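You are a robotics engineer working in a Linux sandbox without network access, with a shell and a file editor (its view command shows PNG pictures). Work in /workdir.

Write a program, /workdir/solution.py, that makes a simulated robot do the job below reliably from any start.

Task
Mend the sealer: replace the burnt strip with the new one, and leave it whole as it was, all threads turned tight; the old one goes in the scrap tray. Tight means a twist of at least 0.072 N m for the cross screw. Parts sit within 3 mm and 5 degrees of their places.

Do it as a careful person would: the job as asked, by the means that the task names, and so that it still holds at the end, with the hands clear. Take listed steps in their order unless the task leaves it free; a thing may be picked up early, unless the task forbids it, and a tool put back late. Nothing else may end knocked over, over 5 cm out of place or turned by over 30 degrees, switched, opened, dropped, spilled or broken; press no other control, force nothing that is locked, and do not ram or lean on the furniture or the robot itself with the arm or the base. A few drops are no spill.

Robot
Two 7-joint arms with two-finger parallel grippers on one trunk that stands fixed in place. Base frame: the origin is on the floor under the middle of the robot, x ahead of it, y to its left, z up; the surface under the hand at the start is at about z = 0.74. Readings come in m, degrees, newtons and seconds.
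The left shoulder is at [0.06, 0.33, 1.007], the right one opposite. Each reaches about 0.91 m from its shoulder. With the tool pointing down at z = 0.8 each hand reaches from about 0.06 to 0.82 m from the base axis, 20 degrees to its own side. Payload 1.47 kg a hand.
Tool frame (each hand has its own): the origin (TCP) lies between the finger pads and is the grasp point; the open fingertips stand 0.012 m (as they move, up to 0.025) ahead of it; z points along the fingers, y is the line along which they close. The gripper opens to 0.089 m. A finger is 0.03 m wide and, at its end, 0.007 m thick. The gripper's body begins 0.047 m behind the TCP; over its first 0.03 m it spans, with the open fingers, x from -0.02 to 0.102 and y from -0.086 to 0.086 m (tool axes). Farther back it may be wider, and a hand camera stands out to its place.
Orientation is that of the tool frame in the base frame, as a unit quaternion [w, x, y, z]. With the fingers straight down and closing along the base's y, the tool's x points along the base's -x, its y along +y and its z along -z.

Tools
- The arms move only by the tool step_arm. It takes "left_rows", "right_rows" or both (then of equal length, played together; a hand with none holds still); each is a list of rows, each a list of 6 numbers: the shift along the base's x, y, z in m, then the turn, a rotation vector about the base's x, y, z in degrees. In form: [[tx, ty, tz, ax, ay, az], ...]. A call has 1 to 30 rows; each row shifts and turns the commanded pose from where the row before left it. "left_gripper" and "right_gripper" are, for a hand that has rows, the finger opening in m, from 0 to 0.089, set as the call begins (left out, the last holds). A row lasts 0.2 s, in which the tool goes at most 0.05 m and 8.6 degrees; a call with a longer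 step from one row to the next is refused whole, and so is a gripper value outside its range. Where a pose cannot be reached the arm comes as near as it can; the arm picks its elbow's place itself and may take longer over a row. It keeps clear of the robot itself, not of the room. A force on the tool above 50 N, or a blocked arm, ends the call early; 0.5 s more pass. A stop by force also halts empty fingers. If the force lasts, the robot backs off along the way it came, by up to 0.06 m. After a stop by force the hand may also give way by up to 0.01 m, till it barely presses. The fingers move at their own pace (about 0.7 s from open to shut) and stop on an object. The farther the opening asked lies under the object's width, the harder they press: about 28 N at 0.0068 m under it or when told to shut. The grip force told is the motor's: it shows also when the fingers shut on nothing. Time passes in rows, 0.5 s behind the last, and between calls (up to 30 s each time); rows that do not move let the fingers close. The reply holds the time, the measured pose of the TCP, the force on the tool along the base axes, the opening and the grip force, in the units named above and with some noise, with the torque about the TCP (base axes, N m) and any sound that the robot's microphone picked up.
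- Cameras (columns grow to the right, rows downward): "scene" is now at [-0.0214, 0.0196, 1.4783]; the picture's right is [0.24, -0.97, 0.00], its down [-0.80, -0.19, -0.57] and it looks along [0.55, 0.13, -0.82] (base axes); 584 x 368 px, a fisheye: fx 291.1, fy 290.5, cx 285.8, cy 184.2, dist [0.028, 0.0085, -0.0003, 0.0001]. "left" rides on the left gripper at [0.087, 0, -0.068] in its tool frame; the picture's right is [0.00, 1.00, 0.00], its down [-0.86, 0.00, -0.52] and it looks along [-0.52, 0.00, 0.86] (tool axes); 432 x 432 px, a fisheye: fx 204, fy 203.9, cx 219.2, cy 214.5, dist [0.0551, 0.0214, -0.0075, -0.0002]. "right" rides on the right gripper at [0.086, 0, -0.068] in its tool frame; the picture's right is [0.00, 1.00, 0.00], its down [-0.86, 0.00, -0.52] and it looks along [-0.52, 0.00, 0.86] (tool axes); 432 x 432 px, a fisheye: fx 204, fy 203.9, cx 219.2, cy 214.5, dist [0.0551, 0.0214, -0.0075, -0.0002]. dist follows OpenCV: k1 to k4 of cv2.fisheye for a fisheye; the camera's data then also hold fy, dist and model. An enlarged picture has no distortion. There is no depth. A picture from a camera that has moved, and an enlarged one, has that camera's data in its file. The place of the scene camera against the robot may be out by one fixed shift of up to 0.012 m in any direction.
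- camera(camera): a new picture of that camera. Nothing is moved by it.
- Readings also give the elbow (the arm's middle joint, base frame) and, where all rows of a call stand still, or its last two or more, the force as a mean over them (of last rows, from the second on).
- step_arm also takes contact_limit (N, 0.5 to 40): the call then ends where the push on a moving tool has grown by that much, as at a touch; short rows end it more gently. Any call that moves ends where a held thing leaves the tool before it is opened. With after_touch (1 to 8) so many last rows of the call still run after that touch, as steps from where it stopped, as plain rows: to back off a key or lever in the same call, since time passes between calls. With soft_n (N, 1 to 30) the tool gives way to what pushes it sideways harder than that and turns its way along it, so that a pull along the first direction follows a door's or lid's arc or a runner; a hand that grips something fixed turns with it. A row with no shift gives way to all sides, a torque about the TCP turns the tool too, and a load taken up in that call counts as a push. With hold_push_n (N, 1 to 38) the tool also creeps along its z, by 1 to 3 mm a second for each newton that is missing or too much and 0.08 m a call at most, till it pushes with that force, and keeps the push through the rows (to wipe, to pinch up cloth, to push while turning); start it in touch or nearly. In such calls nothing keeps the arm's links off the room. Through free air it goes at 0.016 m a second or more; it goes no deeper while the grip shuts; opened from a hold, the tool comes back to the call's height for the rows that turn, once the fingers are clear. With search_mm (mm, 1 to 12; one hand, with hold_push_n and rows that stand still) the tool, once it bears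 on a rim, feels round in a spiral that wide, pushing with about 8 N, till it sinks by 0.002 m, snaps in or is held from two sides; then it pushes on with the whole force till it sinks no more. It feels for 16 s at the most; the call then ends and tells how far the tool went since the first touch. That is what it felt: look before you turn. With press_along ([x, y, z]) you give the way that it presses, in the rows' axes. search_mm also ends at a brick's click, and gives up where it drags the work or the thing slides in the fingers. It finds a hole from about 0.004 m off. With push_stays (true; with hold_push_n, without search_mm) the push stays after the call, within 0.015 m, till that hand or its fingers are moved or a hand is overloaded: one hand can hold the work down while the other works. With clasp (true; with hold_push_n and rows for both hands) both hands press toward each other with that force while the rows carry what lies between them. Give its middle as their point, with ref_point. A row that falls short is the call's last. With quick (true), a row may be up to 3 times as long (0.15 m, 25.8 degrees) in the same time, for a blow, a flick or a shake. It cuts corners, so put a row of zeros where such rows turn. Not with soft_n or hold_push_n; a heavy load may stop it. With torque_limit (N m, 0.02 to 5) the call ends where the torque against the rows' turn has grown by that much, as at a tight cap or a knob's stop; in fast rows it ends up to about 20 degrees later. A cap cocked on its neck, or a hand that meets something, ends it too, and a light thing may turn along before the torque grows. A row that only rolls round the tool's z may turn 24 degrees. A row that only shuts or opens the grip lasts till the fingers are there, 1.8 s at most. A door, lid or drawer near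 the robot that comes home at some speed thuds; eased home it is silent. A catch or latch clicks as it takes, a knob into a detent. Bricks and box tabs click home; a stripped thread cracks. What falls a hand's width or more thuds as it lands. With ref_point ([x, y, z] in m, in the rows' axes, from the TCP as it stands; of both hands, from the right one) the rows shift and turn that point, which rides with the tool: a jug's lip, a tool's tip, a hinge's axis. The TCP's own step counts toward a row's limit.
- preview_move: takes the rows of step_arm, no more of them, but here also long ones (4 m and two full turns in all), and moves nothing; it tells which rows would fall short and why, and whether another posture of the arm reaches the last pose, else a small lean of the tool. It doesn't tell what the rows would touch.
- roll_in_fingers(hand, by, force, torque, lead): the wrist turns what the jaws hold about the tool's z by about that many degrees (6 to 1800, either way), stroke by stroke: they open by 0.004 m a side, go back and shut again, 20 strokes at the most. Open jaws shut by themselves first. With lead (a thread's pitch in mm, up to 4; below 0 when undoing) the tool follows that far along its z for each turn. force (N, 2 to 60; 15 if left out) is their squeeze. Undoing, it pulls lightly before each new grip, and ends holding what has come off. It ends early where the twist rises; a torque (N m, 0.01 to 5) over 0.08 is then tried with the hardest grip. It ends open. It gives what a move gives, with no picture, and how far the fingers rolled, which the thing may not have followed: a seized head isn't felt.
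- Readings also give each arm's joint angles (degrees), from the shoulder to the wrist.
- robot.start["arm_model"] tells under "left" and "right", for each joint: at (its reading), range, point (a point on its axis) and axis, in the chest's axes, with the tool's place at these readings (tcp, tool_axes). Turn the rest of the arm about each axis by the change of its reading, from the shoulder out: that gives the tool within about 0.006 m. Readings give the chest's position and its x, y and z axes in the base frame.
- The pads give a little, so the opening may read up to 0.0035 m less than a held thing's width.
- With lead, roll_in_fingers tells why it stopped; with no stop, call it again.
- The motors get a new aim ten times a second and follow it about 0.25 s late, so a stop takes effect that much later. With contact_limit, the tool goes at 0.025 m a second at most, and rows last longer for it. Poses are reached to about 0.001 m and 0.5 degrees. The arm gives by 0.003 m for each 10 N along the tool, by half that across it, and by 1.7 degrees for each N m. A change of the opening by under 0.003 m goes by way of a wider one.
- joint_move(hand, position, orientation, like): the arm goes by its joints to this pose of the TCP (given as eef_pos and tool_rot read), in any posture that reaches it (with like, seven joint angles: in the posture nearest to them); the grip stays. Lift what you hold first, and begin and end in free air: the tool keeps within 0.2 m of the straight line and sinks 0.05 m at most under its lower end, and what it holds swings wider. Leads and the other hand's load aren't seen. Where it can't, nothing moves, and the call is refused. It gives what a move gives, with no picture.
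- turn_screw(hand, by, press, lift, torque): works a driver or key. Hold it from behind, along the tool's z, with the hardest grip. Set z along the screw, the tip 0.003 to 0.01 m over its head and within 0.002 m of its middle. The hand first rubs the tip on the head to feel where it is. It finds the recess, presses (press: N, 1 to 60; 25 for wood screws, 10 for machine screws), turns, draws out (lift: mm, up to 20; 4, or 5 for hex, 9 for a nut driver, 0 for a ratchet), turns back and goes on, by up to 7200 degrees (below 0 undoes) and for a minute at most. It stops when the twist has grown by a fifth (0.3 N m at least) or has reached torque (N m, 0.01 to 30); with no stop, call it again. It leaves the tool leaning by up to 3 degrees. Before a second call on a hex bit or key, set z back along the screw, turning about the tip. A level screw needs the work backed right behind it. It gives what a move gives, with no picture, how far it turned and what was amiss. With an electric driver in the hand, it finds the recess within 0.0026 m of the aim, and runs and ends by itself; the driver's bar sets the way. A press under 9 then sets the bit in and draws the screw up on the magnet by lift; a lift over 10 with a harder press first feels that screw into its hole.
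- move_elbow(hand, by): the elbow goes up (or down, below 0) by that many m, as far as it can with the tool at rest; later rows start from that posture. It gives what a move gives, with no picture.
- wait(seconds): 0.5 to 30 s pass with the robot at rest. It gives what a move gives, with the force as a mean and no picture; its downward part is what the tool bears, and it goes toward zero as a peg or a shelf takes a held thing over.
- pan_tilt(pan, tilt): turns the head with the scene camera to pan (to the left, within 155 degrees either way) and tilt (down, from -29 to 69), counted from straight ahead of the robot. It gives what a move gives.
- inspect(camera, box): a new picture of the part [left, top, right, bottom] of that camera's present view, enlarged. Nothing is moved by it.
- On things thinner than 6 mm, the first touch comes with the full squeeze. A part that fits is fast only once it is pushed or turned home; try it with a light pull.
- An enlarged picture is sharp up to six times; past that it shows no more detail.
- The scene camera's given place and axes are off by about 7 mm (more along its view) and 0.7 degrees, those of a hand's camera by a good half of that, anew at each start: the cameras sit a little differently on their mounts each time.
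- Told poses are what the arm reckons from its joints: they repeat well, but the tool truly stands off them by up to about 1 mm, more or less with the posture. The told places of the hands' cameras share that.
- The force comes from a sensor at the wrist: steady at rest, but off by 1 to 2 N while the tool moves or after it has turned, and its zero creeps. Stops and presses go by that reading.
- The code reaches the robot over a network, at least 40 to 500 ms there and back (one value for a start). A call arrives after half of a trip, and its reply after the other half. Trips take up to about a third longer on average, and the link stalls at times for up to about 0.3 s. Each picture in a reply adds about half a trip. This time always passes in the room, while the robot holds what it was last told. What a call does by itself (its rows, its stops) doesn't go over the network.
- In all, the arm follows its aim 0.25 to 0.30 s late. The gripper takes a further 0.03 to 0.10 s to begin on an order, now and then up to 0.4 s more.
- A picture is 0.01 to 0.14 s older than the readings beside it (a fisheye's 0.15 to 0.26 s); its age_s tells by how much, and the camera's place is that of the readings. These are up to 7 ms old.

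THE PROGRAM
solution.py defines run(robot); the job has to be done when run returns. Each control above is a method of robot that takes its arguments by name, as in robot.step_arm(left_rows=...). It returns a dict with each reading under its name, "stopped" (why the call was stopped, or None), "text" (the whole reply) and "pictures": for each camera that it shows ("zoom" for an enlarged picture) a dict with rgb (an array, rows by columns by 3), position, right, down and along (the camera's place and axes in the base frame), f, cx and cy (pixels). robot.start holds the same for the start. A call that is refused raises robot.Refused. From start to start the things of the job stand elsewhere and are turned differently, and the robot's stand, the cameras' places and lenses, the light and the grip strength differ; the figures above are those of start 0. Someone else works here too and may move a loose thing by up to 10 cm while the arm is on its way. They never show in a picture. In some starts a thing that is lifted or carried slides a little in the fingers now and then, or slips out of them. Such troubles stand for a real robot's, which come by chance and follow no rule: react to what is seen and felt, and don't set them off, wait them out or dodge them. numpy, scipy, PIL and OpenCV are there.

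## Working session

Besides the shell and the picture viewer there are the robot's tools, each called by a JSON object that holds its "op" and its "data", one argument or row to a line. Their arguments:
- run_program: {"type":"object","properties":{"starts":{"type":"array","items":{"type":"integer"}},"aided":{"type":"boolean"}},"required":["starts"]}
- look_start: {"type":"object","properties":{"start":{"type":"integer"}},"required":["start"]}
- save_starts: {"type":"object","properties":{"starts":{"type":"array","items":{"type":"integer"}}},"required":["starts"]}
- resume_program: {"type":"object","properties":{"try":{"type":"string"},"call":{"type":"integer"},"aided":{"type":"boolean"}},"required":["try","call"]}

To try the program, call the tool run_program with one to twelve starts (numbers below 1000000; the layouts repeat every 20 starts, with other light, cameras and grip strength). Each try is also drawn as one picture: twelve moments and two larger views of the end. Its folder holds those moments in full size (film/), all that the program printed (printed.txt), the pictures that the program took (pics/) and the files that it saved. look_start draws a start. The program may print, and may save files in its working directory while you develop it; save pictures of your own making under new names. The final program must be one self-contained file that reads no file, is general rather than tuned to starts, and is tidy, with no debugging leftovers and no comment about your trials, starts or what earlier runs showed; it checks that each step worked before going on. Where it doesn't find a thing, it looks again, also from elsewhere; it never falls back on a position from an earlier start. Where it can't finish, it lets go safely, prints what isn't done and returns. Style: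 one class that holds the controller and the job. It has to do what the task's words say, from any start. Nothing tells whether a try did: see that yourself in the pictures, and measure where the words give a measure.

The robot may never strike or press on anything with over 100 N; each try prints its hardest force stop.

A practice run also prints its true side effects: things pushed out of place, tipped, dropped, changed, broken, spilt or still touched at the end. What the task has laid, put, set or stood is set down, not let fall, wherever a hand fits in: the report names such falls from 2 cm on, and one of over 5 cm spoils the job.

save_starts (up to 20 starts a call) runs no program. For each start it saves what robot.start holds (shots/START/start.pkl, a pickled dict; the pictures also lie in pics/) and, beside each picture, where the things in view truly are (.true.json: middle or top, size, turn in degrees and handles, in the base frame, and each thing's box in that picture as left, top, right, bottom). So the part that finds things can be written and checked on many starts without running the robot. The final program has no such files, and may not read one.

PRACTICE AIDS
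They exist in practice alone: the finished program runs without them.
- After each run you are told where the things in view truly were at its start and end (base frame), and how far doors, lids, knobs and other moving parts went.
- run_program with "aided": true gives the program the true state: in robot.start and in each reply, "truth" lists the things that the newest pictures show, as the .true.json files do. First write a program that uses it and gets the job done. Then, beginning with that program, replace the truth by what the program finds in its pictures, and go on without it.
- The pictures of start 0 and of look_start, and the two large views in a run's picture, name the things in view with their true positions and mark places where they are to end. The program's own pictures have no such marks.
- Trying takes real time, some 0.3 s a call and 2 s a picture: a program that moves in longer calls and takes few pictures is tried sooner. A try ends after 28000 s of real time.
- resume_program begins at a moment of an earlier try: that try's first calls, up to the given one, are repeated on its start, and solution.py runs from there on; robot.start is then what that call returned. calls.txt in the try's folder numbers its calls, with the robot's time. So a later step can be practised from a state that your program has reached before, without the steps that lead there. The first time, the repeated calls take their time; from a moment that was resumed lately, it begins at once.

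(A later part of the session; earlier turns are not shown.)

```bash
cd /workdir && sed -n 381,741p job.py
```

```text
        self.travel(hand, self.on_board(-90, 200 * side, 90 * side, 190) @ DOWN)
        fingers, stations = [], []
        for opening in (89, 50):
            self.set_fingers(hand, opening)
            view = self.snap(hand, apply(self.tool[hand], (0, 0, 0.01)), (opening + 50) * MM)
            fingers += 2 * [(view, finger_edges(self.opening(hand)))]
        by, _ = best_nudge([(view, form, inv(mount), []) for view, form in fingers], (4, 4, 4, 0, 0, 0), (9, 9, 7, 0, 0, 0))
        self.correction[hand] = apart(mount, inv(by) @ mount)
        for x, y, angle in ((0, -60, 90), (0, 200, 90), (0, 140, 0), (-20, 140, 180)):
            self.travel(hand, self.on_board(x, y * side, angle * side, 190) @ DOWN)
            stations.append(self.look(hand, body))
            if len(stations) == 1:
                self.move_body(self.match(body, stations[0], (8, 8, 2, 0, 0, 2), (25, 25, 0, 0, 0, 0))[0])
            camera, sealer = self.correction[hand], body.pose

            def seen(numbers, view, k):
                """The numbers: the camera's error, the sealer's, and the arm's at each station."""
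                arm = shift(*numbers[12 + 3 * k:15 + 3 * k] * MM)
                return inv(nudge(view["told"], camera + numbers[:6])) @ arm @ nudge(sealer, numbers[6:12])

            terms = [(view, body.kind.form, partial(seen, view=view, k=k), self.covers(view, body))
                     for k, views in enumerate(stations) for view in views]
            terms += [(view, form, lambda numbers: inv(nudge(mount, camera + numbers[:6])), []) for view, form in fingers]
            doubt = [2, 2, 2, 0.5, 0.5, 0.5, 2, 2, 2, 0, 0, 0.5] + [0.6] * 3 * len(stations)
            numbers, mark = adjust(terms, doubt, (4, 3, 2, 1.5, 1, 0.6, 0.4))
            self.correction[hand] = camera + numbers[:6]
            self.move_body(nudge(sealer, numbers[6:12]))
            self.calnote(mark)
        if mark < PASSABLE:
            raise RuntimeError(f"the {hand} camera's views of the sealer disagree")

    def prepare(self, hand):
        """Makes a hand ready to work: the other one out of its way, its camera calibrated."""
        self.stand_by(OTHER[hand])
        if hand not in self.correction:
            try:
                self.calibrate(hand)
            except RuntimeError:
                self.correction.pop(hand, None)
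                raise

    # ------------------------------------------------------------ picking and placing

    def choose_grip(self, hand, thing):
        """The tool's pose in the thing's axes for a grip from above, or None if the hand cannot get there."""
        width, along, tips, side = thing.kind.grip
        if side == 0:
            side = -SIDE[hand]
            if abs(heading(thing.pose)) > 90:
                thing.pose = thing.pose @ turn(z=180)
        offsets = (0, 15, -15, 30, -30, 50, -50) if thing.name in ("arm", "cover", "new strip", "burnt strip") else (0,)
        grips = [shift(0, (along * side + offset) * MM, (tips + fingertips(width)) * MM) @ turn(z=-90 * side) @ DOWN
                 for offset in offsets]
        grips = [grip for grip in grips if self.reaches(hand, thing.pose @ grip)]
        points = filling(gripper(width + 11, camera=True))
        roomy = (grip for grip in grips if not self.bumps(apply(thing.pose @ grip, points), 0, [thing.name]))
        return next(roomy, grips[0] if grips else None)

    def pick(self, hand, thing):
        """Ends with the thing in the hand's fingers, not yet lifted."""
        for _ in range(6):
            if thing.hand == hand:
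                return
            if thing.pose is None:
                self.search(thing)
            if self.held(hand):
                self.put_driver_back()
            self.prepare(hand)
            grip = self.choose_grip(hand, thing)
            if grip is None:
                self.relay(OTHER[hand], thing)
            else:
                self.reach_for(hand, thing, grip)
        if thing.hand != hand:
            raise RuntimeError(f"the {thing.name} could not be gripped")

    def reach_for(self, hand, thing, grip):
        """One go at gripping a thing. It is looked at on the way down, since it may have been moved."""
        width = thing.kind.grip[0]
        top = max(span[2, 1] for span, _ in thing.kind.form["solids"][:2]) - thing.kind.grip[2] * MM
        self.travel(hand, raised(thing.pose @ grip, top + 0.05))
        self.set_fingers(hand, width + (11 if width < 10 else 16))
        for height, play in ((top + 0.05, 15), (top + 0.004, 5), (0, 4)):
            goal = raised(thing.pose @ grip, height)
            if height < top:
                self.glide(hand, raised(goal, top + 0.004), 0.004)
            touched = height < top + 0.05 and self.glide(hand, goal, 0.004 if height else 0.0015, touch=3.5)
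            blocked = touched and self.tool[hand][2, 3] > goal[2, 3] + 0.002
            if touched:
                self.rise(hand, 0.001)
            seen = self.measure(thing, self.look(hand, thing))
            if blocked or not seen or np.abs(apart(goal, raised(thing.pose @ grip, height))).max() > play:
                self.glide(hand, raised(self.aim[hand], top + 0.05 - height), 0.01)
                if not seen and not self.spot(thing, hand, [self.snap(hand)]):
                    thing.last = goal
                return
        goal = thing.pose @ grip
        self.glide(hand, raised(goal, self.aim[hand][2, 3] - goal[2, 3]), 0.004)
        self.set_fingers(hand, 0)
        if abs(self.opening(hand) - width) > (1.5 if width < 10 else 3.5):
            self.set_fingers(hand, width + 11)
            self.rise(hand, top + 0.02)
            return
        self.take_hold(hand, thing)

    def take_hold(self, hand, thing):
        """The shut fingers have drawn the thing to their middle."""
        held = inv(self.tool[hand]) @ thing.pose
        held[1, 3] = 0
        thing.hand, thing.grip = hand, inv(held)

    def in_place(self, thing, within):
        place = self.things["body"].pose @ PLACES[thing.name]
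        if thing.pose is None:
            return False
        off = apart(place, thing.pose)
        if thing.kind.grip[3] == 0 and abs(heading(inv(place) @ thing.pose)) > 90:
            off = apart(place, thing.pose @ turn(z=180))
        return np.linalg.norm(off[:3]) < within and np.linalg.norm(off[3:]) < 3 + within

    def lift(self, hand, thing):
        """Picks a thing up and draws it clear of where it was."""
        self.pick(hand, thing)
        if thing.name == "pin" and thing.pose[2, 3] > self.things["body"].pose[2, 3] and self.in_place(thing, 45):
            out = self.things["body"].pose @ PLACES["pin"] @ shift(y=-0.05)
            if self.glide(hand, shift(*(out - thing.pose)[:3, 3]) @ self.aim[hand], 0.003, touch=20):
                raise RuntimeError("the pin is stuck")
        else:
            self.rise(hand, 0.03 if thing.name == "arm" else 0.018)

    def place(self, hand, thing, base, offset, way, exact):
        """Brings the held thing to base.pose @ offset, the last stretch from 'way' (mm, in its axes), and lets go."""
        def aim(share):
            return base.pose @ offset @ shift(*np.multiply(way, share * MM)) @ thing.grip

        def sight():
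            views = self.look(hand, thing, *([base] if exact else []))
            self.measure_held(thing, views)
            if exact and not (self.measure_body(views) if base.name == "body" else self.measure(base, views)):
                raise RuntimeError(f"the {base.name} is not to be seen from the {hand} hand")

        self.travel(hand, raised(aim(1), 0.035))
        sight()
        self.glide(hand, raised(aim(1), 0.035), 0.01)
        length = np.linalg.norm(way)
        if self.glide(hand, aim(1), 0.004, touch=4):
            raise RuntimeError(f"something is in the way of the {thing.name}")
        for _ in range(3 if exact else 1):
            sight()
            step = apart(self.aim[hand], aim(1))
            self.glide(hand, aim(1), 0.004)
            if np.abs(step).max() < 1:
                break
        self.glide(hand, aim(-(1 if exact else 4) / length), 0.0012, touch=10 if thing.name == "pin" else 4)
        short = apart(base.pose @ offset, thing.pose)[:3] @ way / length
        if short > (1.3 if exact else 4):
            self.glide(hand, aim(1), 0.003)
            raise RuntimeError(f"the {thing.name} stopped {short:.1f} mm short of its place")
        self.release(hand, thing)

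    def release(self, hand, thing):
        width = thing.kind.grip[0]
        thing.hand = None
        self.set_fingers(hand, width + 4)
        self.set_fingers(hand, width + 10)
        self.rise(hand, 0.03)
        self.glide(hand, raised(self.aim[hand], 0.025))
        if not self.measure(thing, self.look(hand, thing)):
            self.lose(thing)
            raise RuntimeError(f"the {thing.name} is not where it was let go")

    def set_down(self, hand, thing, wish, hands):
        """Lays the held thing on the board: on the free spot nearest to the wish that those hands reach."""
        own = np.vstack([filling(thing.kind.form), apply(thing.grip, filling(gripper(thing.kind.grip[0] + 16, True)))])
        body = self.things["body"]
        ticks = np.arange(-0.2, 0.21, 0.01)
        for x, y in sorted(((x, y) for x in ticks for y in ticks), key=lambda step: np.hypot(*step)):
            goal = shift(x, y) @ wish
            corners = apply(inv(body.pose) @ goal, filling(thing.kind.form))[:, :2] / MM
            on_board = (corners > np.array(BOARD)[:, 0] + 12).all() and (corners < np.array(BOARD)[:, 1] - 12).all()
            if on_board and all(self.reaches(one, goal @ thing.grip) for one in hands) \
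                    and not self.bumps(apply(goal, own), 0.006, [thing.name]):
                return self.place(hand, thing, body, inv(body.pose) @ goal, (0, 0, 10), False)
        raise RuntimeError(f"there is no room for the {thing.name}")

    def relay(self, hand, thing):
        """One hand lays a thing where both can reach it."""
        if thing.hand != hand and self.choose_grip(hand, thing) is None:
            raise RuntimeError(f"the {thing.name} lies out of reach")
        self.lift(hand, thing)
        self.set_down(hand, thing, self.on_board(-155, 0, -90 * (thing.name == "pin")) @ thing.kind.lies[0], SIDE)

    # ------------------------------------------------------------ the steps

    def take_off(self, hand, name, wish):
        thing = self.things[name]
        if thing.pose is None:
            self.search(thing)
        if thing.hand or thing.pose[2, 3] > (self.on_board(0, 0) @ thing.kind.lies[0])[2, 3] + 0.02:
            self.lift(hand, thing)
            self.set_down(hand, thing, self.on_board(*wish) @ thing.kind.lies[0], [hand])

    def lay_ready(self):
        """The right hand will fit the new strip while the left one keeps the driver."""
        thing = self.things["new strip"]
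        if thing.pose is None:
            self.search(thing)
        if thing.hand or apart(self.things["body"].pose, thing.pose)[1] > 120:
            self.relay("left", thing)

    def stow(self, name, holder):
        screw, holder = self.things[name], self.things[holder]
        self.lift("right", screw)
        holder.pose = shift(*(holder.pose - self.things["body"].pose)[:3, 3]) @ self.things["body"].pose
        self.place("right", screw, holder, np.eye(4), (0, 0, 16), True)

    def scrap(self):
        thing, tray = self.things["burnt strip"], self.things["tray"]
        self.lift("right", thing)
        self.travel("right", raised(tray.pose, 0.05) @ thing.grip)
        if not self.measure(tray, [self.snap("right")]):
            self.search(tray)
        if abs(heading(tray.pose)) > 90:
            tray.pose = tray.pose @ turn(z=180)
        self.place("right", thing, tray, shift(z=-16 * MM), (0, 0, 10), False)

    def install(self, hand, name):
        thing = self.things[name]
        loose = shift(z=THREAD) if "screw" in name else np.eye(4)
        way = {"pin": (0, -48, 0), "arm": (0, 0, 28), "cover": (0, 0, 13)}.get(name, (0, 0, 10))
        self.lift(hand, thing)
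        self.place(hand, thing, self.things["body"], PLACES[name] @ loose, way, True)
        if not self.in_place(thing, 6.5 if "screw" in name else 1.8):
            raise RuntimeError(f"the {name} does not sit right")

    def hand_over(self, giver):
        """Passes the driver to the other hand: the left one holds it from behind, the right one by its neck."""
        driver, taker = self.things["driver"], OTHER[giver]
        meeting = shift(self.things["body"].pose[0, 3]) @ MEETING
        aside = shift(meeting[0, 3] - 0.03, -0.26, 1.02) @ turn(z=90) @ DOWN
        self.travel("right", aside)
        if giver == "left":
            self.sight_driver()
            grip = shift(0, max(0.028, driver.grip[1, 3] + 0.044), 0.016) @ turn(z=-90) @ DOWN
        else:
            self.measure_held(driver, self.look("right", driver))
            grip = FROM_BEHIND
        self.travel(giver, meeting @ driver.grip)
        self.set_fingers(taker, 58)
        self.travel(taker, driver.pose @ grip @ shift(z=-0.09))
        if self.glide(taker, driver.pose @ grip, 0.004, touch=5):
            raise RuntimeError("the hands met wrongly")
        self.set_fingers(taker, 0)
        if driver.hand != giver or not 22 < self.opening(taker) < 35:
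            self.set_fingers(taker, 58)
            raise RuntimeError(f"the {taker} hand missed the driver")
        self.take_hold(taker, driver)
        self.set_fingers(giver, 58)
        self.glide(giver, self.aim[giver] @ shift(z=-0.1), 0.015)
        self.travel("right", aside)

    def fetch_driver(self):
        driver = self.things["driver"]
        if driver.hand != "left":
            self.pick("right", driver)
            if self.driver_home is None:
                self.driver_home = driver.pose
            self.rise("right", 0.02)
            self.hand_over("right")
        self.prepare("left")

    def put_driver_back(self):
        driver = self.things["driver"]
        if driver.hand == "left":
            self.hand_over("left")
        self.lift("right", driver)
        self.stand_by("left")
        self.set_down("right", driver, self.driver_home, ["right"])

    def sight_driver(self):
        """Measures the driver in the left hand against the bare board; gives its lean in the fingers (degrees)."""
        driver = self.things["driver"]
        self.relax("left", self.on_board(-75, 250, 90, 340) @ DOWN)
        self.measure_held(driver, self.look("left", driver))
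        return np.degrees(np.arccos(min(driver.grip[1, 2], 1)))

    def sight_screw(self, screw):
        """Holds the driver over a screw and measures that; gives how high it stands (m)."""
        body, seat = self.things["body"], PLACES[screw.name]
        if self.sight_driver() > 4:
            self.hand_over("left")
            self.fetch_driver()
            self.sight_driver()
        self.travel("left", self.over_screw(screw, 0.03))
        views = self.look("left", screw, body)
        self.measure_body(views)
        screw.pose = body.pose @ seat @ shift(z=apart(body.pose @ seat, screw.pose)[2] * MM)
        if not self.measure(screw, views, np.array([0.3, 0.3, 3, 0, 0, 0]), (0, 0, 5, 0, 0, 0)):
            raise RuntimeError(f"the {screw.name} is not to be seen in its hole")
        return apart(body.pose @ seat, screw.pose)[2] * MM

    def over_screw(self, screw, gap):
        """The left tool's pose, upright, that has the driver's tip that far over the screw's head."""
        upright = turn(z=heading(self.things["body"].pose) + 90) @ DOWN
        tip = (upright @ inv(self.things["driver"].grip) @ BIT)[:3, 3]
        return shift(*apply(screw.pose, (0, 0, 0.004 + gap)) - tip) @ upright

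    def drive(self, screw, **options):
        """One spell of turning a screw; gives why it ended, and how high the screw then stands."""
        goal = self.over_screw(screw, 0.0055)
        self.glide("left", raised(goal, 0.0145), 0.004)
        if self.glide("left", goal, 0.002, touch=4):
            self.rise("left", 0.005)
        reply = self.act("left", "turn_screw", hand="left", press=10, lift=4, **options)
        self.rise("left", 0.03)
        return reply["stopped"] or "", self.sight_screw(screw)

    def undo(self, name):
        screw = self.things[name]
        self.fetch_driver()
        self.sight_screw(screw)
        for _ in range(15):
            why, height = self.drive(screw, by=-7200)
            if "no further" in why and height > 0.6 * THREAD:
                return
        raise RuntimeError(f"the {name} does not come loose")

    def tighten(self, name):
        screw = self.things[name]
        self.fetch_driver()
        self.sight_screw(screw)
        for _ in range(15):
            why, height = self.drive(screw, by=7200, torque=TWIST)
            if why and "recess" not in why and height < 0.3 * THREAD:
                return
        raise RuntimeError(f"the {name} does not get tight")

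    def clear_hands(self):
        for hand in SIDE:
            self.stand_by(hand)

    def recover(self):
        """After a trouble: an empty hand opens and backs away."""
        for hand in SIDE:
            if not self.held(hand) and self.tool[hand][2, 2] > -0.9:
                self.glide(hand, self.aim[hand] @ shift(z=-0.08), 0.015)

    def let_go(self):
        """Sets down whatever is still held, and takes the hands away."""
        for hand in SIDE:
            thing = self.held(hand)
            if thing and thing.name == "driver":
                self.attempt("put the driver back", self.put_driver_back)
            elif thing:
                self.attempt(f"set down the {thing.name}",
                             lambda: self.set_down(hand, thing, self.on_board(-100, 0) @ thing.kind.lies[0], [hand]))
        self.attempt("clear the hands", self.clear_hands)


def run(robot):
    Job(robot).run()
```

```bash
cd /workdir && cat devjob.py && cat caltest.py && cat t0.py && cat lg.py && cat kin.py
```

```text
# ================================================================ DEV HOOKS
import pickle, time, os, traceback
np.set_printoptions(precision=2, suppress=True, linewidth=200)
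def overlay(view, form, seen, covers):
    im = np.ascontiguousarray(view['image'][:, :, ::-1]).astype(np.uint8)
    pts, px, n, sc, sl = expected_edges(view, form, seen, covers)
    if len(pts):
        off, cl = find_edges(view, px, n, np.maximum(np.maximum(0.4, 3 * sl) * sc, 1.9))
        for u, o, c, s in zip(px, off, cl, sc * sl):
            cv2.circle(im, tuple(int(round(v * 4)) for v in u), 4, (0, 255, 0) if c > .3 and abs(o) < 2 * np.hypot(.4, s) else (255, 0, 255), -1, cv2.LINE_AA, 2)
    return cv2.resize(im, (400, 400)), len(pts)
class DevJob(Job):
    def __init__(s, robot):
        s.f = open('log.txt', 'w', buffering=1); s.n = 0; s.t0 = time.time(); s.first = 0; s.nfit = 0
        os.makedirs('fits', exist_ok=True)
        if RESUME:
            s.robot = robot; d = pickle.load(open(RESUME, 'rb')); s.__dict__.update(d)
            for t in s.things.values(): t.kind = KINDS[t.name]
            for name, model in KINDS.items(): s.things.setdefault(name, SimpleNamespace(name=name, kind=model, pose=None, hand=None, grip=None, last=None))
            s.note(robot.start)
            if SYNC: s.call('wait', seconds=0.5); s.aim = dict(s.tool)
        else: super().__init__(robot)
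    def log(s, *a): print(f"{s.n:4d} {s.reading.get('time_s', 0):6.0f}", *a, file=s.f)
    def call(s, control, **k):
        s.n += 1
        r = super().call(control, **k)
        if control not in ('camera', 'inspect'):
            h = k.get('hand') or ('left' if 'left_rows' in k else 'right'); T = s.tool[h]
            extra = ' | '.join(l for l in r['text'].split('\n') if l and not l.startswith(('time_s', 'left_', 'right_', 'left joints', 'right joints', 'chest', 'head pan')))
            extra = extra.replace("the commanded pose now lies on the row's line, as far along as the tool got", '').replace('the force on the tool changed by as much as was asked', 'TOUCH')
            s.log('  ', control[:5], h[0], len(k.get(h + '_rows', ())), np.round(T[:3, 3] * 1000, 1), np.round(rotvec(T @ DOWN), 1), 'F', r[h + '_ft_force'], 'w', round(s.opening(h), 1), [round(q) for q in r[h + '_joint angles']] if control != 'step_arm' or len(k[h + '_rows']) > 9 else '', extra[:400])
            if control == 'turn_screw': s.log('  turn', {a: b for a, b in r.items() if not a.startswith(('left', 'right', 'chest', 'head', 'text', 'pictures', 'truth'))})
        return r
    def match(s, thing, views, doubt, span=None):
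        pose, mark = super().match(thing, views, doubt, span); s.nfit += 1
        b = s.things['body'].pose
        s.log(f'fit{s.nfit}', thing.name, 'H' if thing.hand else '', f'{mark:.2f}', 'moved', apart(thing.pose, pose), 'at', apart(b, pose) if b is not None and thing.name != 'body' else apart(np.eye(4), pose))
        if (mark < SAVE_BELOW) and views:
            ims = [overlay(v, thing.kind.form, inv(v['pose']) @ pose, s.covers(v, thing)) for v in views]
            ims = [i for i, n in ims if n > 2][-5:] or [ims[0][0]]
            cv2.imwrite(f'fits/{s.nfit}.jpg', np.hstack(ims))
        pickle.dump(dict(name=thing.name, pose=thing.pose, result=pose, mark=mark, doubt=doubt, span=span, hand=thing.hand, tool=dict(s.tool), views=[{k: x for k, x in v.items() if k != 'image'} for v in views], things={n: t.pose for n, t in s.things.items() if t.pose is not None and t is not thing}), open(f'fits/{s.nfit}.pkl', 'wb'))
        return pose, mark
    def calibrate(s, hand):
        super().calibrate(hand); s.log('CAL', hand, s.correction[hand], apart(np.eye(4), s.things['body'].pose))
    def calnote(s, mark): s.log('cal', f'{mark:.2f}', list(s.correction.values())[-1], apart(np.eye(4), s.things['body'].pose))
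    def calibrate_head(s):
        super().calibrate_head(); s.log('CAL scene', s.correction.get('scene'))
    def caldump(s, hand, views, fingers):
        h=lambda v: {**v, 'image': v['image'].astype(np.float16)}
        if CALDUMP: pickle.dump(dict(views=[h(v) for v in views], covers=[s.covers(v, s.things['body']) for v in views], fingers=[(h(v), f) for v, f in fingers[::4]], mount=s.mount[hand], corr=s.correction[hand], body=s.things['body'].pose), open(f'cal_{hand}.pkl', 'wb'))
    def steps(s):
        L = super().steps(); s.titles = [t for t, _ in L]
        return L[s.first:LAST]
    def attempt(s, title, step):
        if title in getattr(s, 'titles', ()):
            k = s.titles.index(title); s.log('STEP', k, title, f'real {time.time() - s.t0:.0f}')
            d = {a: b for a, b in s.__dict__.items() if a not in ('robot', 'f', 't0')}; d['first'] = k
            d['things'] = {n: SimpleNamespace(**{**t.__dict__, 'kind': None}) for n, t in s.things.items()}
            if not os.path.exists(f'state{k}.pkl'): pickle.dump(d, open(f'state{k}.pkl', 'wb'))
        def logged():
            try: step()
            except RuntimeError as e: s.log('TROUBLE', e); raise
        return super().attempt(title, logged)
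    def sight_screw(s, screw):
        if SYNC and getattr(s, 'turned', False):
            s.turned = False
            goal = s.over_screw(screw, 0.045)
            s.act('left', 'joint_move', hand='left', position=goal[:3, 3].tolist(), orientation=np.roll(Rotation.from_matrix(goal[:3, :3]).as_quat(), 1).tolist(), like=s.post)
        h = super().sight_screw(screw); s.post = list(s.reading['left_joint angles']); s.log('HEIGHT', screw.name, round(h * 1000, 1))
        return h
    def act(s, side, control, **k):
        if control == 'turn_screw': s.turned = True
        return super().act(side, control, **k)
    def undo(s, name):
        super().undo(name)
        for _ in range(SPARE): s.drive(s.things[name], by=-7200)
    def let_go(s):
        if LETGO: super().let_go()
def run(robot):
    j = DevJob(robot)
    try: j.run()
    except Exception: j.log(traceback.format_exc()); raise
    if LAST and LAST < len(j.titles): j.attempt(j.titles[LAST], lambda: None)
    j.log('END', f'real {time.time() - j.t0:.0f}')
import re
exec(open('/workdir/t0.py').read())
def calshots(run,start):
    """per calibration: hand, finger views, stations, body pose before"""
    R=rundir(run,start); L=open(R+'/log.txt').read().split('\n'); out=[]
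    pics=callpics(run,start)
    for i,l in enumerate(L):
        if re.search(r'step_ . 1 .* w (49|50)\.\d',l) and re.search(r'w 8[89]\.',L[i-1]):
            hand='left' if 'step_ l' in l else 'right'; n=int(l.split()[0]); w0=float(re.search(r' w ([\d.]+)',L[i-1]).group(1)); w1=float(re.search(r' w ([\d.]+)',l).group(1))
            p0=loadpic(R+f'/pics/000_{hand}.png') if os.path.exists(R+f'/pics/000_{hand}.png') else None
            fit=int(re.search(r'fit(\d+) body','\n'.join(L[i:])).group(1)); d=pickle.load(open(f'{R}/fits/{fit}.pkl','rb'))
            mount=inv(d['tool'][hand])@d['views'][-1]['told']
            fv=[(make_view(loadpic(pics[n-1])),w0),(make_view(loadpic(pics[n+1])),w1)]
            st=[]; k=n+2
            while len(st)<4:
                while k not in pics: k+=1
                v=[]
                while k in pics: v.append(make_view(loadpic(pics[k]))); k+=1
                st.append(v)
            out.append((hand,mount,fv,st,d))
    return out
EPS=float(os.environ.get('EPS',0)); ROT=float(os.environ.get('ROT',0)); OFF=float(os.environ.get('OFF',.6))
def calibrate(hand,mount,fv,stations,d,B):
    form=KINDS['body'].form
    fingers=2*[(v,finger_edges(w)) for v,w in fv]
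    by,fm=best_nudge([(v,f,inv(mount),[]) for v,f in fingers],(4,4,6,0,0,0),(10,10,16,0,0,0))
    camera=apart(mount,inv(by)@mount)
    others=[(KINDS[k].form,inv(d['pose'])@p) for k,p in d['things'].items()]
    def covers(v,B):
        P=inv(nudge(v['told'],camera)); return [(gripper(50),P@v['told']@inv(mount),.0003)]+[(f,P@B@p,-.0003) for f,p in others]
    ms=[]; Bs=[]
    for views in stations:
        by,m=best_nudge([(v,form,inv(nudge(v['told'],camera))@B,covers(v,B)) for v in views],(8,8,3,.5,.5,1),(25,25,0,0,0,0)); Bk=B@by
        by,m=best_nudge([(v,form,inv(nudge(v['told'],camera))@Bk,covers(v,Bk)) for v in views],(8,8,3,.5,.5,1),(6,6,4,0,0,0)); Bs.append(Bk@by); ms.append(m)
    start=np.r_[camera,np.zeros(7),np.concatenate([apart(B,b) for b in Bs])]
    def S(n): return np.diag([1+n[12]/100,1+n[12]/100,1,1])
    def seen(n,view,k): return S(n)@inv(nudge(view['told'],n[:6]))@nudge(B,n[6:12]+n[13+6*k:19+6*k])
    terms=[(v,form,partial(seen,view=v,k=k),covers(v,Bs[k])) for k,vs in enumerate(stations) for v in vs]
    terms+=[(v,f,lambda n: S(n)@inv(nudge(mount,n[:6])),[]) for v,f in fingers]
    doubt=[4,4,7,.5,.5,.5,15,15,1,0,0,1.5,EPS]+[OFF,OFF,OFF,ROT+1e-3,ROT+1e-3,ROT+1e-3]*4
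    n,mark=adjust(terms,doubt,(2,2,1.5,1,.6,.4),start)
    return n,mark,fm,ms,camera,nudge(B,n[6:12])
if __name__=='__main__':
    for s in map(int,sys.argv[2:]):
        for hand,mount,fv,st,d in calshots(int(sys.argv[1]),s):
            n,mark,fm,ms,cam,B=calibrate(hand,mount,fv,st,d,d['pose'])
            o=np.abs(n[13:].reshape(4,6))
            print(s,hand[0],f'{mark:.2f}',np.round(ms,1),'cam',n[:6],'eps',n[12].round(2),'B',apart(np.eye(4),B)[[0,1,2,5]].round(1),'off',o[:,:3].max().round(1),o[:,3:].max().round(2),flush=True)
import sys,time,pickle
from types import SimpleNamespace
from functools import partial
exec(open('/workdir/vis.py').read()+open('/workdir/parts.py').read())
src=open('/workdir/devjob.py').read(); exec(src[src.index('def overlay'):src.index('class DevJob')])
np.set_printoptions(precision=2,suppress=True,linewidth=200)
import glob
import json,os
_IDX={}
def rundir(run,start): return glob.glob(f'/workdir/runs/{run:03d}_start{start}')[0] if glob.glob(f'/workdir/runs/{run:03d}_start{start}') else glob.glob(f'/workdir/runs/{run:03d}_start{start}*')[0]
def _key(l): return tuple(np.round(np.r_[l['position'],l['along'],l['f'],l['cx'],l.get('age_s',0)],4))
def loadpic(png):
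    p=json.load(open(png[:-4]+'.json')); p['rgb']=cv2.imread(png)[:,:,::-1].copy(); return p
def loadfit(run,start,n):
    R=rundir(run,start)
    if R not in _IDX:
        fs=sorted(glob.glob(R+'/pics/*.json')); _IDX[R]=(fs,np.array([_key(json.load(open(f))) for f in fs]))
    d=pickle.load(open(f'{R}/fits/{n}.pkl','rb')); fs,K=_IDX[R]
    for v in d['views']:
        f=fs[np.abs((K-_key(v['lens']))*(1e3,1e3,1e3,1e3,1e3,1e3,.1,.1,100)).sum(1).argmin()]; v['file']=f[:-5]+'.png'
        v['image']=make_view(loadpic(v['file']))['image']
    d['covers']=[[(f,inv(v['pose'])@p,.0003) for f,p in v['hands']]+[(KINDS[k].form,inv(v['pose'])@p,-.0003) for k,p in d['things'].items() if k in KINDS] for v in d['views']]
    return d
def fitlist(run,start,name):
    import re
    return [(int(m.group(1)),m.group(2)=='H',float(m.group(3))) for l in open(rundir(run,start)+'/log.txt') for m in [re.search(r'fit(\d+) '+name+r' (H?) *([\d.]+)',l)] if m]
def refit(d,doubt=None,span='same',pose=None):
    pose=d['pose'] if pose is None else pose
    by,m=best_nudge([(v,KINDS[d['name']].form,inv(v['pose'])@pose,c) for v,c in zip(d['views'],d['covers'])],d['doubt'] if doubt is None else doubt,d['span'] if isinstance(span,str) else span)
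    return pose@by,m
def show(items,out='/tmp/o.png',cols=4):
    a=[overlay(v,KINDS[d['name']].form,inv(v['pose'])@p,c) for d,p in items for v,c in zip(d['views'],d['covers'])]
    a=[i for i,n in a if n>2]; c=min(cols,len(a)); a+=[a[0]*0]*(-len(a)%c)
    cv2.imwrite(out,np.vstack([np.hstack(a[k:k+c]) for k in range(0,len(a),c)]))
def big(v,form,seen,covers,size=520,at=None,mm=50):
    W=v['image'].shape[0]; o=np.zeros(2); w=W
    if at is not None:
        p=apply(seen,np.multiply(at,MM)); c=project(v,p); w=v['lens']['f']*mm*MM/np.linalg.norm(p); o=c-w/2
    k=size/w
    im=cv2.warpAffine(np.ascontiguousarray(v['image'][:,:,::-1]).astype(np.uint8),np.array([[k,0,-o[0]*k],[0,k,-o[1]*k]]),(size,size),flags=cv2.INTER_CUBIC)
    pts,px,n,sc,sl=expected_edges(v,form,seen,covers)
    if len(pts):
        off,cl=find_edges(v,px,n,np.maximum(np.maximum(0.4,3*sl)*sc,1.9))
        for u,f,c,s in zip(px,off,cl,sc*sl):
            cv2.circle(im,tuple(int(round(x*4)) for x in (u-o)*k),5,(0,255,0) if c>.3 and abs(f)<2*np.hypot(.4,s) else (255,0,255),-1,cv2.LINE_AA,2)
    return im
def closeups(items,at,mm,cols=3,size=500):
    ims=[]
    for d in items:
        form=KINDS[d['name']].form; pose=refit(d,span=None,pose=d['result'])[0]
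        def merit(vc):
            p=apply(inv(vc[0]['pose'])@pose,np.multiply(at,MM)); return vc[0]['lens']['f']/np.linalg.norm(p)*inside(vc[0],project(vc[0],p))*(p[2]>0)
        v,c=max(zip(d['views'],d['covers']),key=merit); ims.append(big(v,form,inv(v['pose'])@pose,c,size,at,mm))
    c=min(cols,len(ims)); ims+=[ims[0]*0]*(-len(ims)%c)
    cv2.imwrite('/tmp/o.png',np.vstack([np.hstack(ims[k:k+c]) for k in range(0,len(ims),c)]))

def callpics(run,start):
    R=rundir(run,start); fs=sorted((f for f in glob.glob(R+'/pics/*.png') if not os.path.basename(f).startswith('000')),key=lambda f:int(os.path.basename(f).split('_')[0]))
    cs=[int(l.split()[0]) for l in open(R+'/calls.txt') if l.split()[-1] in ('camera','inspect')]
    return dict(zip(cs[::-1],fs[::-1]))
#!/usr/bin/env python3
# lg.py RUN START [pattern] [from] [to] : view log
import sys,glob,re
f=glob.glob(f'/workdir/runs/{int(sys.argv[1]):03d}_start{sys.argv[2]}*/log.txt')[0]
pat=sys.argv[3] if len(sys.argv)>3 else ''
a=int(sys.argv[4]) if len(sys.argv)>4 else 0; b=int(sys.argv[5]) if len(sys.argv)>5 else 10**9
for l in open(f):
    m=re.match(r'\s*(\d+) ',l); n=int(m.group(1)) if m else a
    if a<=n<=b and re.search(pat,l): print(re.sub(r'(?<=\d)\.(?=[ \]])','',re.sub(r'\[ ','[',re.sub(r' +',' ',l.strip()))).replace('-0 ','0 ').replace(' ]',']')[:260])
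import pickle, numpy as np
from devlib import *
from scipy.optimize import least_squares
M=pickle.load(open('shots/0/start.pkl','rb'))['arm_model']
CH=A(0,0,1.007)
def fk(h,q,allp=False):
    m=M[h]; R=np.eye(3); t=np.zeros(3); pts=[]
    for i in range(7):
        a=np.array(m['axis'][i]); a=a/np.linalg.norm(a); p=np.array(m['point'][i])
        pts.append(R@p+t+CH)
        Ri=Rot.from_rotvec(a*np.radians(q[i]-m['at'][i])).as_matrix()
        t=t+R@(p-Ri@p); R=R@Ri
    P=R@np.array(m['tcp'])+t+CH; T=R@np.array(m['tool_axes']).T
    return (P,T,pts) if allp else (P,T)
def ik(h,P,T,q0,w=0.0005):
    rg=np.array(M[h]['range'])
    q0=np.array(q0,float)
    def f(q,w):
        p,R=fk(h,q); return np.r_[(p-P)*10,Rot.from_matrix(R@T.T).as_rotvec(),w*(q-q0)]
    q=least_squares(f,np.clip(q0,rg[:,0]+1,rg[:,1]-1),bounds=(rg[:,0],rg[:,1]),args=(w,)).x
    q=least_squares(f,q,bounds=(rg[:,0],rg[:,1]),args=(w/100,)).x
    return q,np.linalg.norm(f(q,0))
if __name__=='__main__':
    print(fk('left',[75.0, 0.4, -33.0, 121.1, 0.6, 58.7, -48.5]))
    for h in M: print(h,[np.round(p,3) for p in fk(h,[0]*7,True)[2]],fk(h,[0]*7))
    q0=[72.8,-18.2,-41.6,116.6,-12.2,77.5,-60]
    q,e=ik('right',A(0.262,-0.29,0.785),rz(-90)@DOWN,q0); print('pick',q.round(),e)
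    # driver direction = tool x of the right hand; tilt = how far the tip is lowered
    for P in (A(0.33,-0.05,1.0),A(0.40,-0.05,1.05)):
      for yaw in (0,20,45,70,90):
        for tilt in (90,60,45,0):
            T=rz(yaw)@ry(-tilt)@DOWN
            out=[]
            for j7 in (-100,100):
                qq,e=ik('right',P,T,list(q[:6])+[j7]); out.append(f"{qq.round()} {e:.3f} el{fk('right',qq,True)[2][3].round(2)}")
            print(P,yaw,tilt,*out)
```

```bash
cd /workdir && ls runs/029_start107 && ls runs/029_start107/film | head -20 && for s in 100 101 102 103 107 110 113 115; do echo "== $s"; ./lg.py 29 $s 'STEP|TROUBLE|END' | cut -c1-150; done
```

```text
calls.txt
film
film.png
fits
log.txt
pics
printed.txt
solution.py
state0.pkl
state1.pkl
state2.pkl
state3.pkl
state4.pkl
state5.pkl
state6.pkl
00_0s.png
01_22s.png
02_73s.png
03_99s.png
04_128s.png
05_181s.png
06_227s.png
07_322s.png
08_498s.png
09_790s.png
10_1257s.png
11_1393s.png
== 100
0 0 STEP 0 find the sealer and the tools real 0
64 54 STEP 1 pull the hinge pin real 223
90 146 STEP 2 lift off the arm real 260
127 189 STEP 3 lay the new strip ready real 315
144 209 TROUBLE the new strip slipped out of the fingers
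145 210 TROUBLE the left arm stopped (stopped in row 1 (left hand): the held thing left the tool; the commanded pose is now the measured one)
199 270 STEP 4 undo the right screw real 414
239 333 TROUBLE the driver slipped out of the fingers
240 334 TROUBLE the right arm stopped (stopped in row 1 (right hand): the held thing left the tool; the commanded pose is now the measured one)
264 379 TROUBLE the left arm fell short of its aim
264 379 END real 509
== 101
0 0 STEP 0 find the sealer and the tools real 0
64 49 STEP 1 pull the hinge pin real 217
90 131 STEP 2 lift off the arm real 258
143 207 TROUBLE the left arm fell short of its aim
143 207 STEP 3 lay the new strip ready real 365
199 253 STEP 4 undo the right screw real 422
267 353 TROUBLE the right screw is not to be seen in its hole
358 738 STEP 5 undo the left screw real 1144
368 747 TROUBLE the left screw is not to be seen in its hole
378 754 TROUBLE the left screw is not to be seen in its hole
388 762 TROUBLE the left screw is not to be seen in its hole
388 762 END real 1189
== 102
0 0 STEP 0 find the sealer and the tools real 0
65 49 STEP 1 pull the hinge pin real 223
91 133 STEP 2 lift off the arm real 260
128 171 STEP 3 lay the new strip ready real 309
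164 205 STEP 4 undo the right screw real 353
205 263 TROUBLE the driver slipped out of the fingers
206 264 TROUBLE the right arm stopped (stopped in row 2 (right hand): the held thing left the tool; the commanded pose is now the measured one)
376 749 STEP 5 undo the left screw real 1083
441 1058 TROUBLE the driver cannot be made out in the fingers
444 1058 TROUBLE the driver cannot be made out in the fingers
452 1064 TROUBLE the left screw is not to be seen in its hole
452 1064 END real 1585
== 103
0 0 STEP 0 find the sealer and the tools real 0
65 52 STEP 1 pull the hinge pin real 222
91 140 STEP 2 lift off the arm real 260
128 181 STEP 3 lay the new strip ready real 314
164 218 STEP 4 undo the right screw real 360
475 1045 TROUBLE the driver cannot be made out in the fingers
547 1186 TROUBLE the driver cannot be made out in the fingers
553 1192 TROUBLE the driver cannot be made out in the fingers
553 1192 END real 1708
== 107
0 0 STEP 0 find the sealer and the tools real 0
63 51 STEP 1 pull the hinge pin real 220
89 139 STEP 2 lift off the arm real 261
126 178 STEP 3 lay the new strip ready real 311
163 216 STEP 4 undo the right screw real 358
184 251 TROUBLE the right camera's views of the sealer disagree
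347 808 STEP 5 undo the left screw real 1185
418 1082 TROUBLE the driver cannot be made out in the fingers
492 1342 STEP 6 stand the right screw in its holder real 2021
517 1376 TROUBLE the right hand is held down
518 1377 TROUBLE the right hand is held down
534 1393 TROUBLE the right screw stopped 9.4 mm short of its place
534 1393 END real 2088
== 110
0 0 STEP 0 find the sealer and the tools real 0
64 56 STEP 1 pull the hinge pin real 226
90 150 STEP 2 lift off the arm real 270
127 194 STEP 3 lay the new strip ready real 320
127 194 STEP 4 undo the right screw real 320
334 803 TROUBLE the driver slipped out of the fingers
466 1145 TROUBLE the driver is nowhere to be seen
504 1225 TROUBLE the right arm fell short of its aim
504 1225 END real 1671
== 113
0 0 STEP 0 find the sealer and the tools real 0
65 48 STEP 1 pull the hinge pin real 197
91 132 STEP 2 lift off the arm real 231
128 169 STEP 3 lay the new strip ready real 279
146 187 TROUBLE the new strip slipped out of the fingers
190 229 STEP 4 undo the right screw real 359
613 1460 TROUBLE the right screw does not come loose
789 1793 TROUBLE the driver slipped out of the fingers
790 1794 TROUBLE the left arm stopped (stopped in row 1 (left hand): the held thing left the tool; the commanded pose is now the measured one)
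790 1794 END real 2464
== 115
0 0 STEP 0 find the sealer and the tools real 0
66 50 STEP 1 pull the hinge pin real 217
92 133 STEP 2 lift off the arm real 252
129 170 STEP 3 lay the new strip ready real 300
176 210 STEP 4 undo the right screw real 354
241 312 TROUBLE the left arm fell short of its aim
246 320 TROUBLE the left arm fell short of its aim
252 328 TROUBLE the left arm fell short of its aim
252 328 END real 473
```

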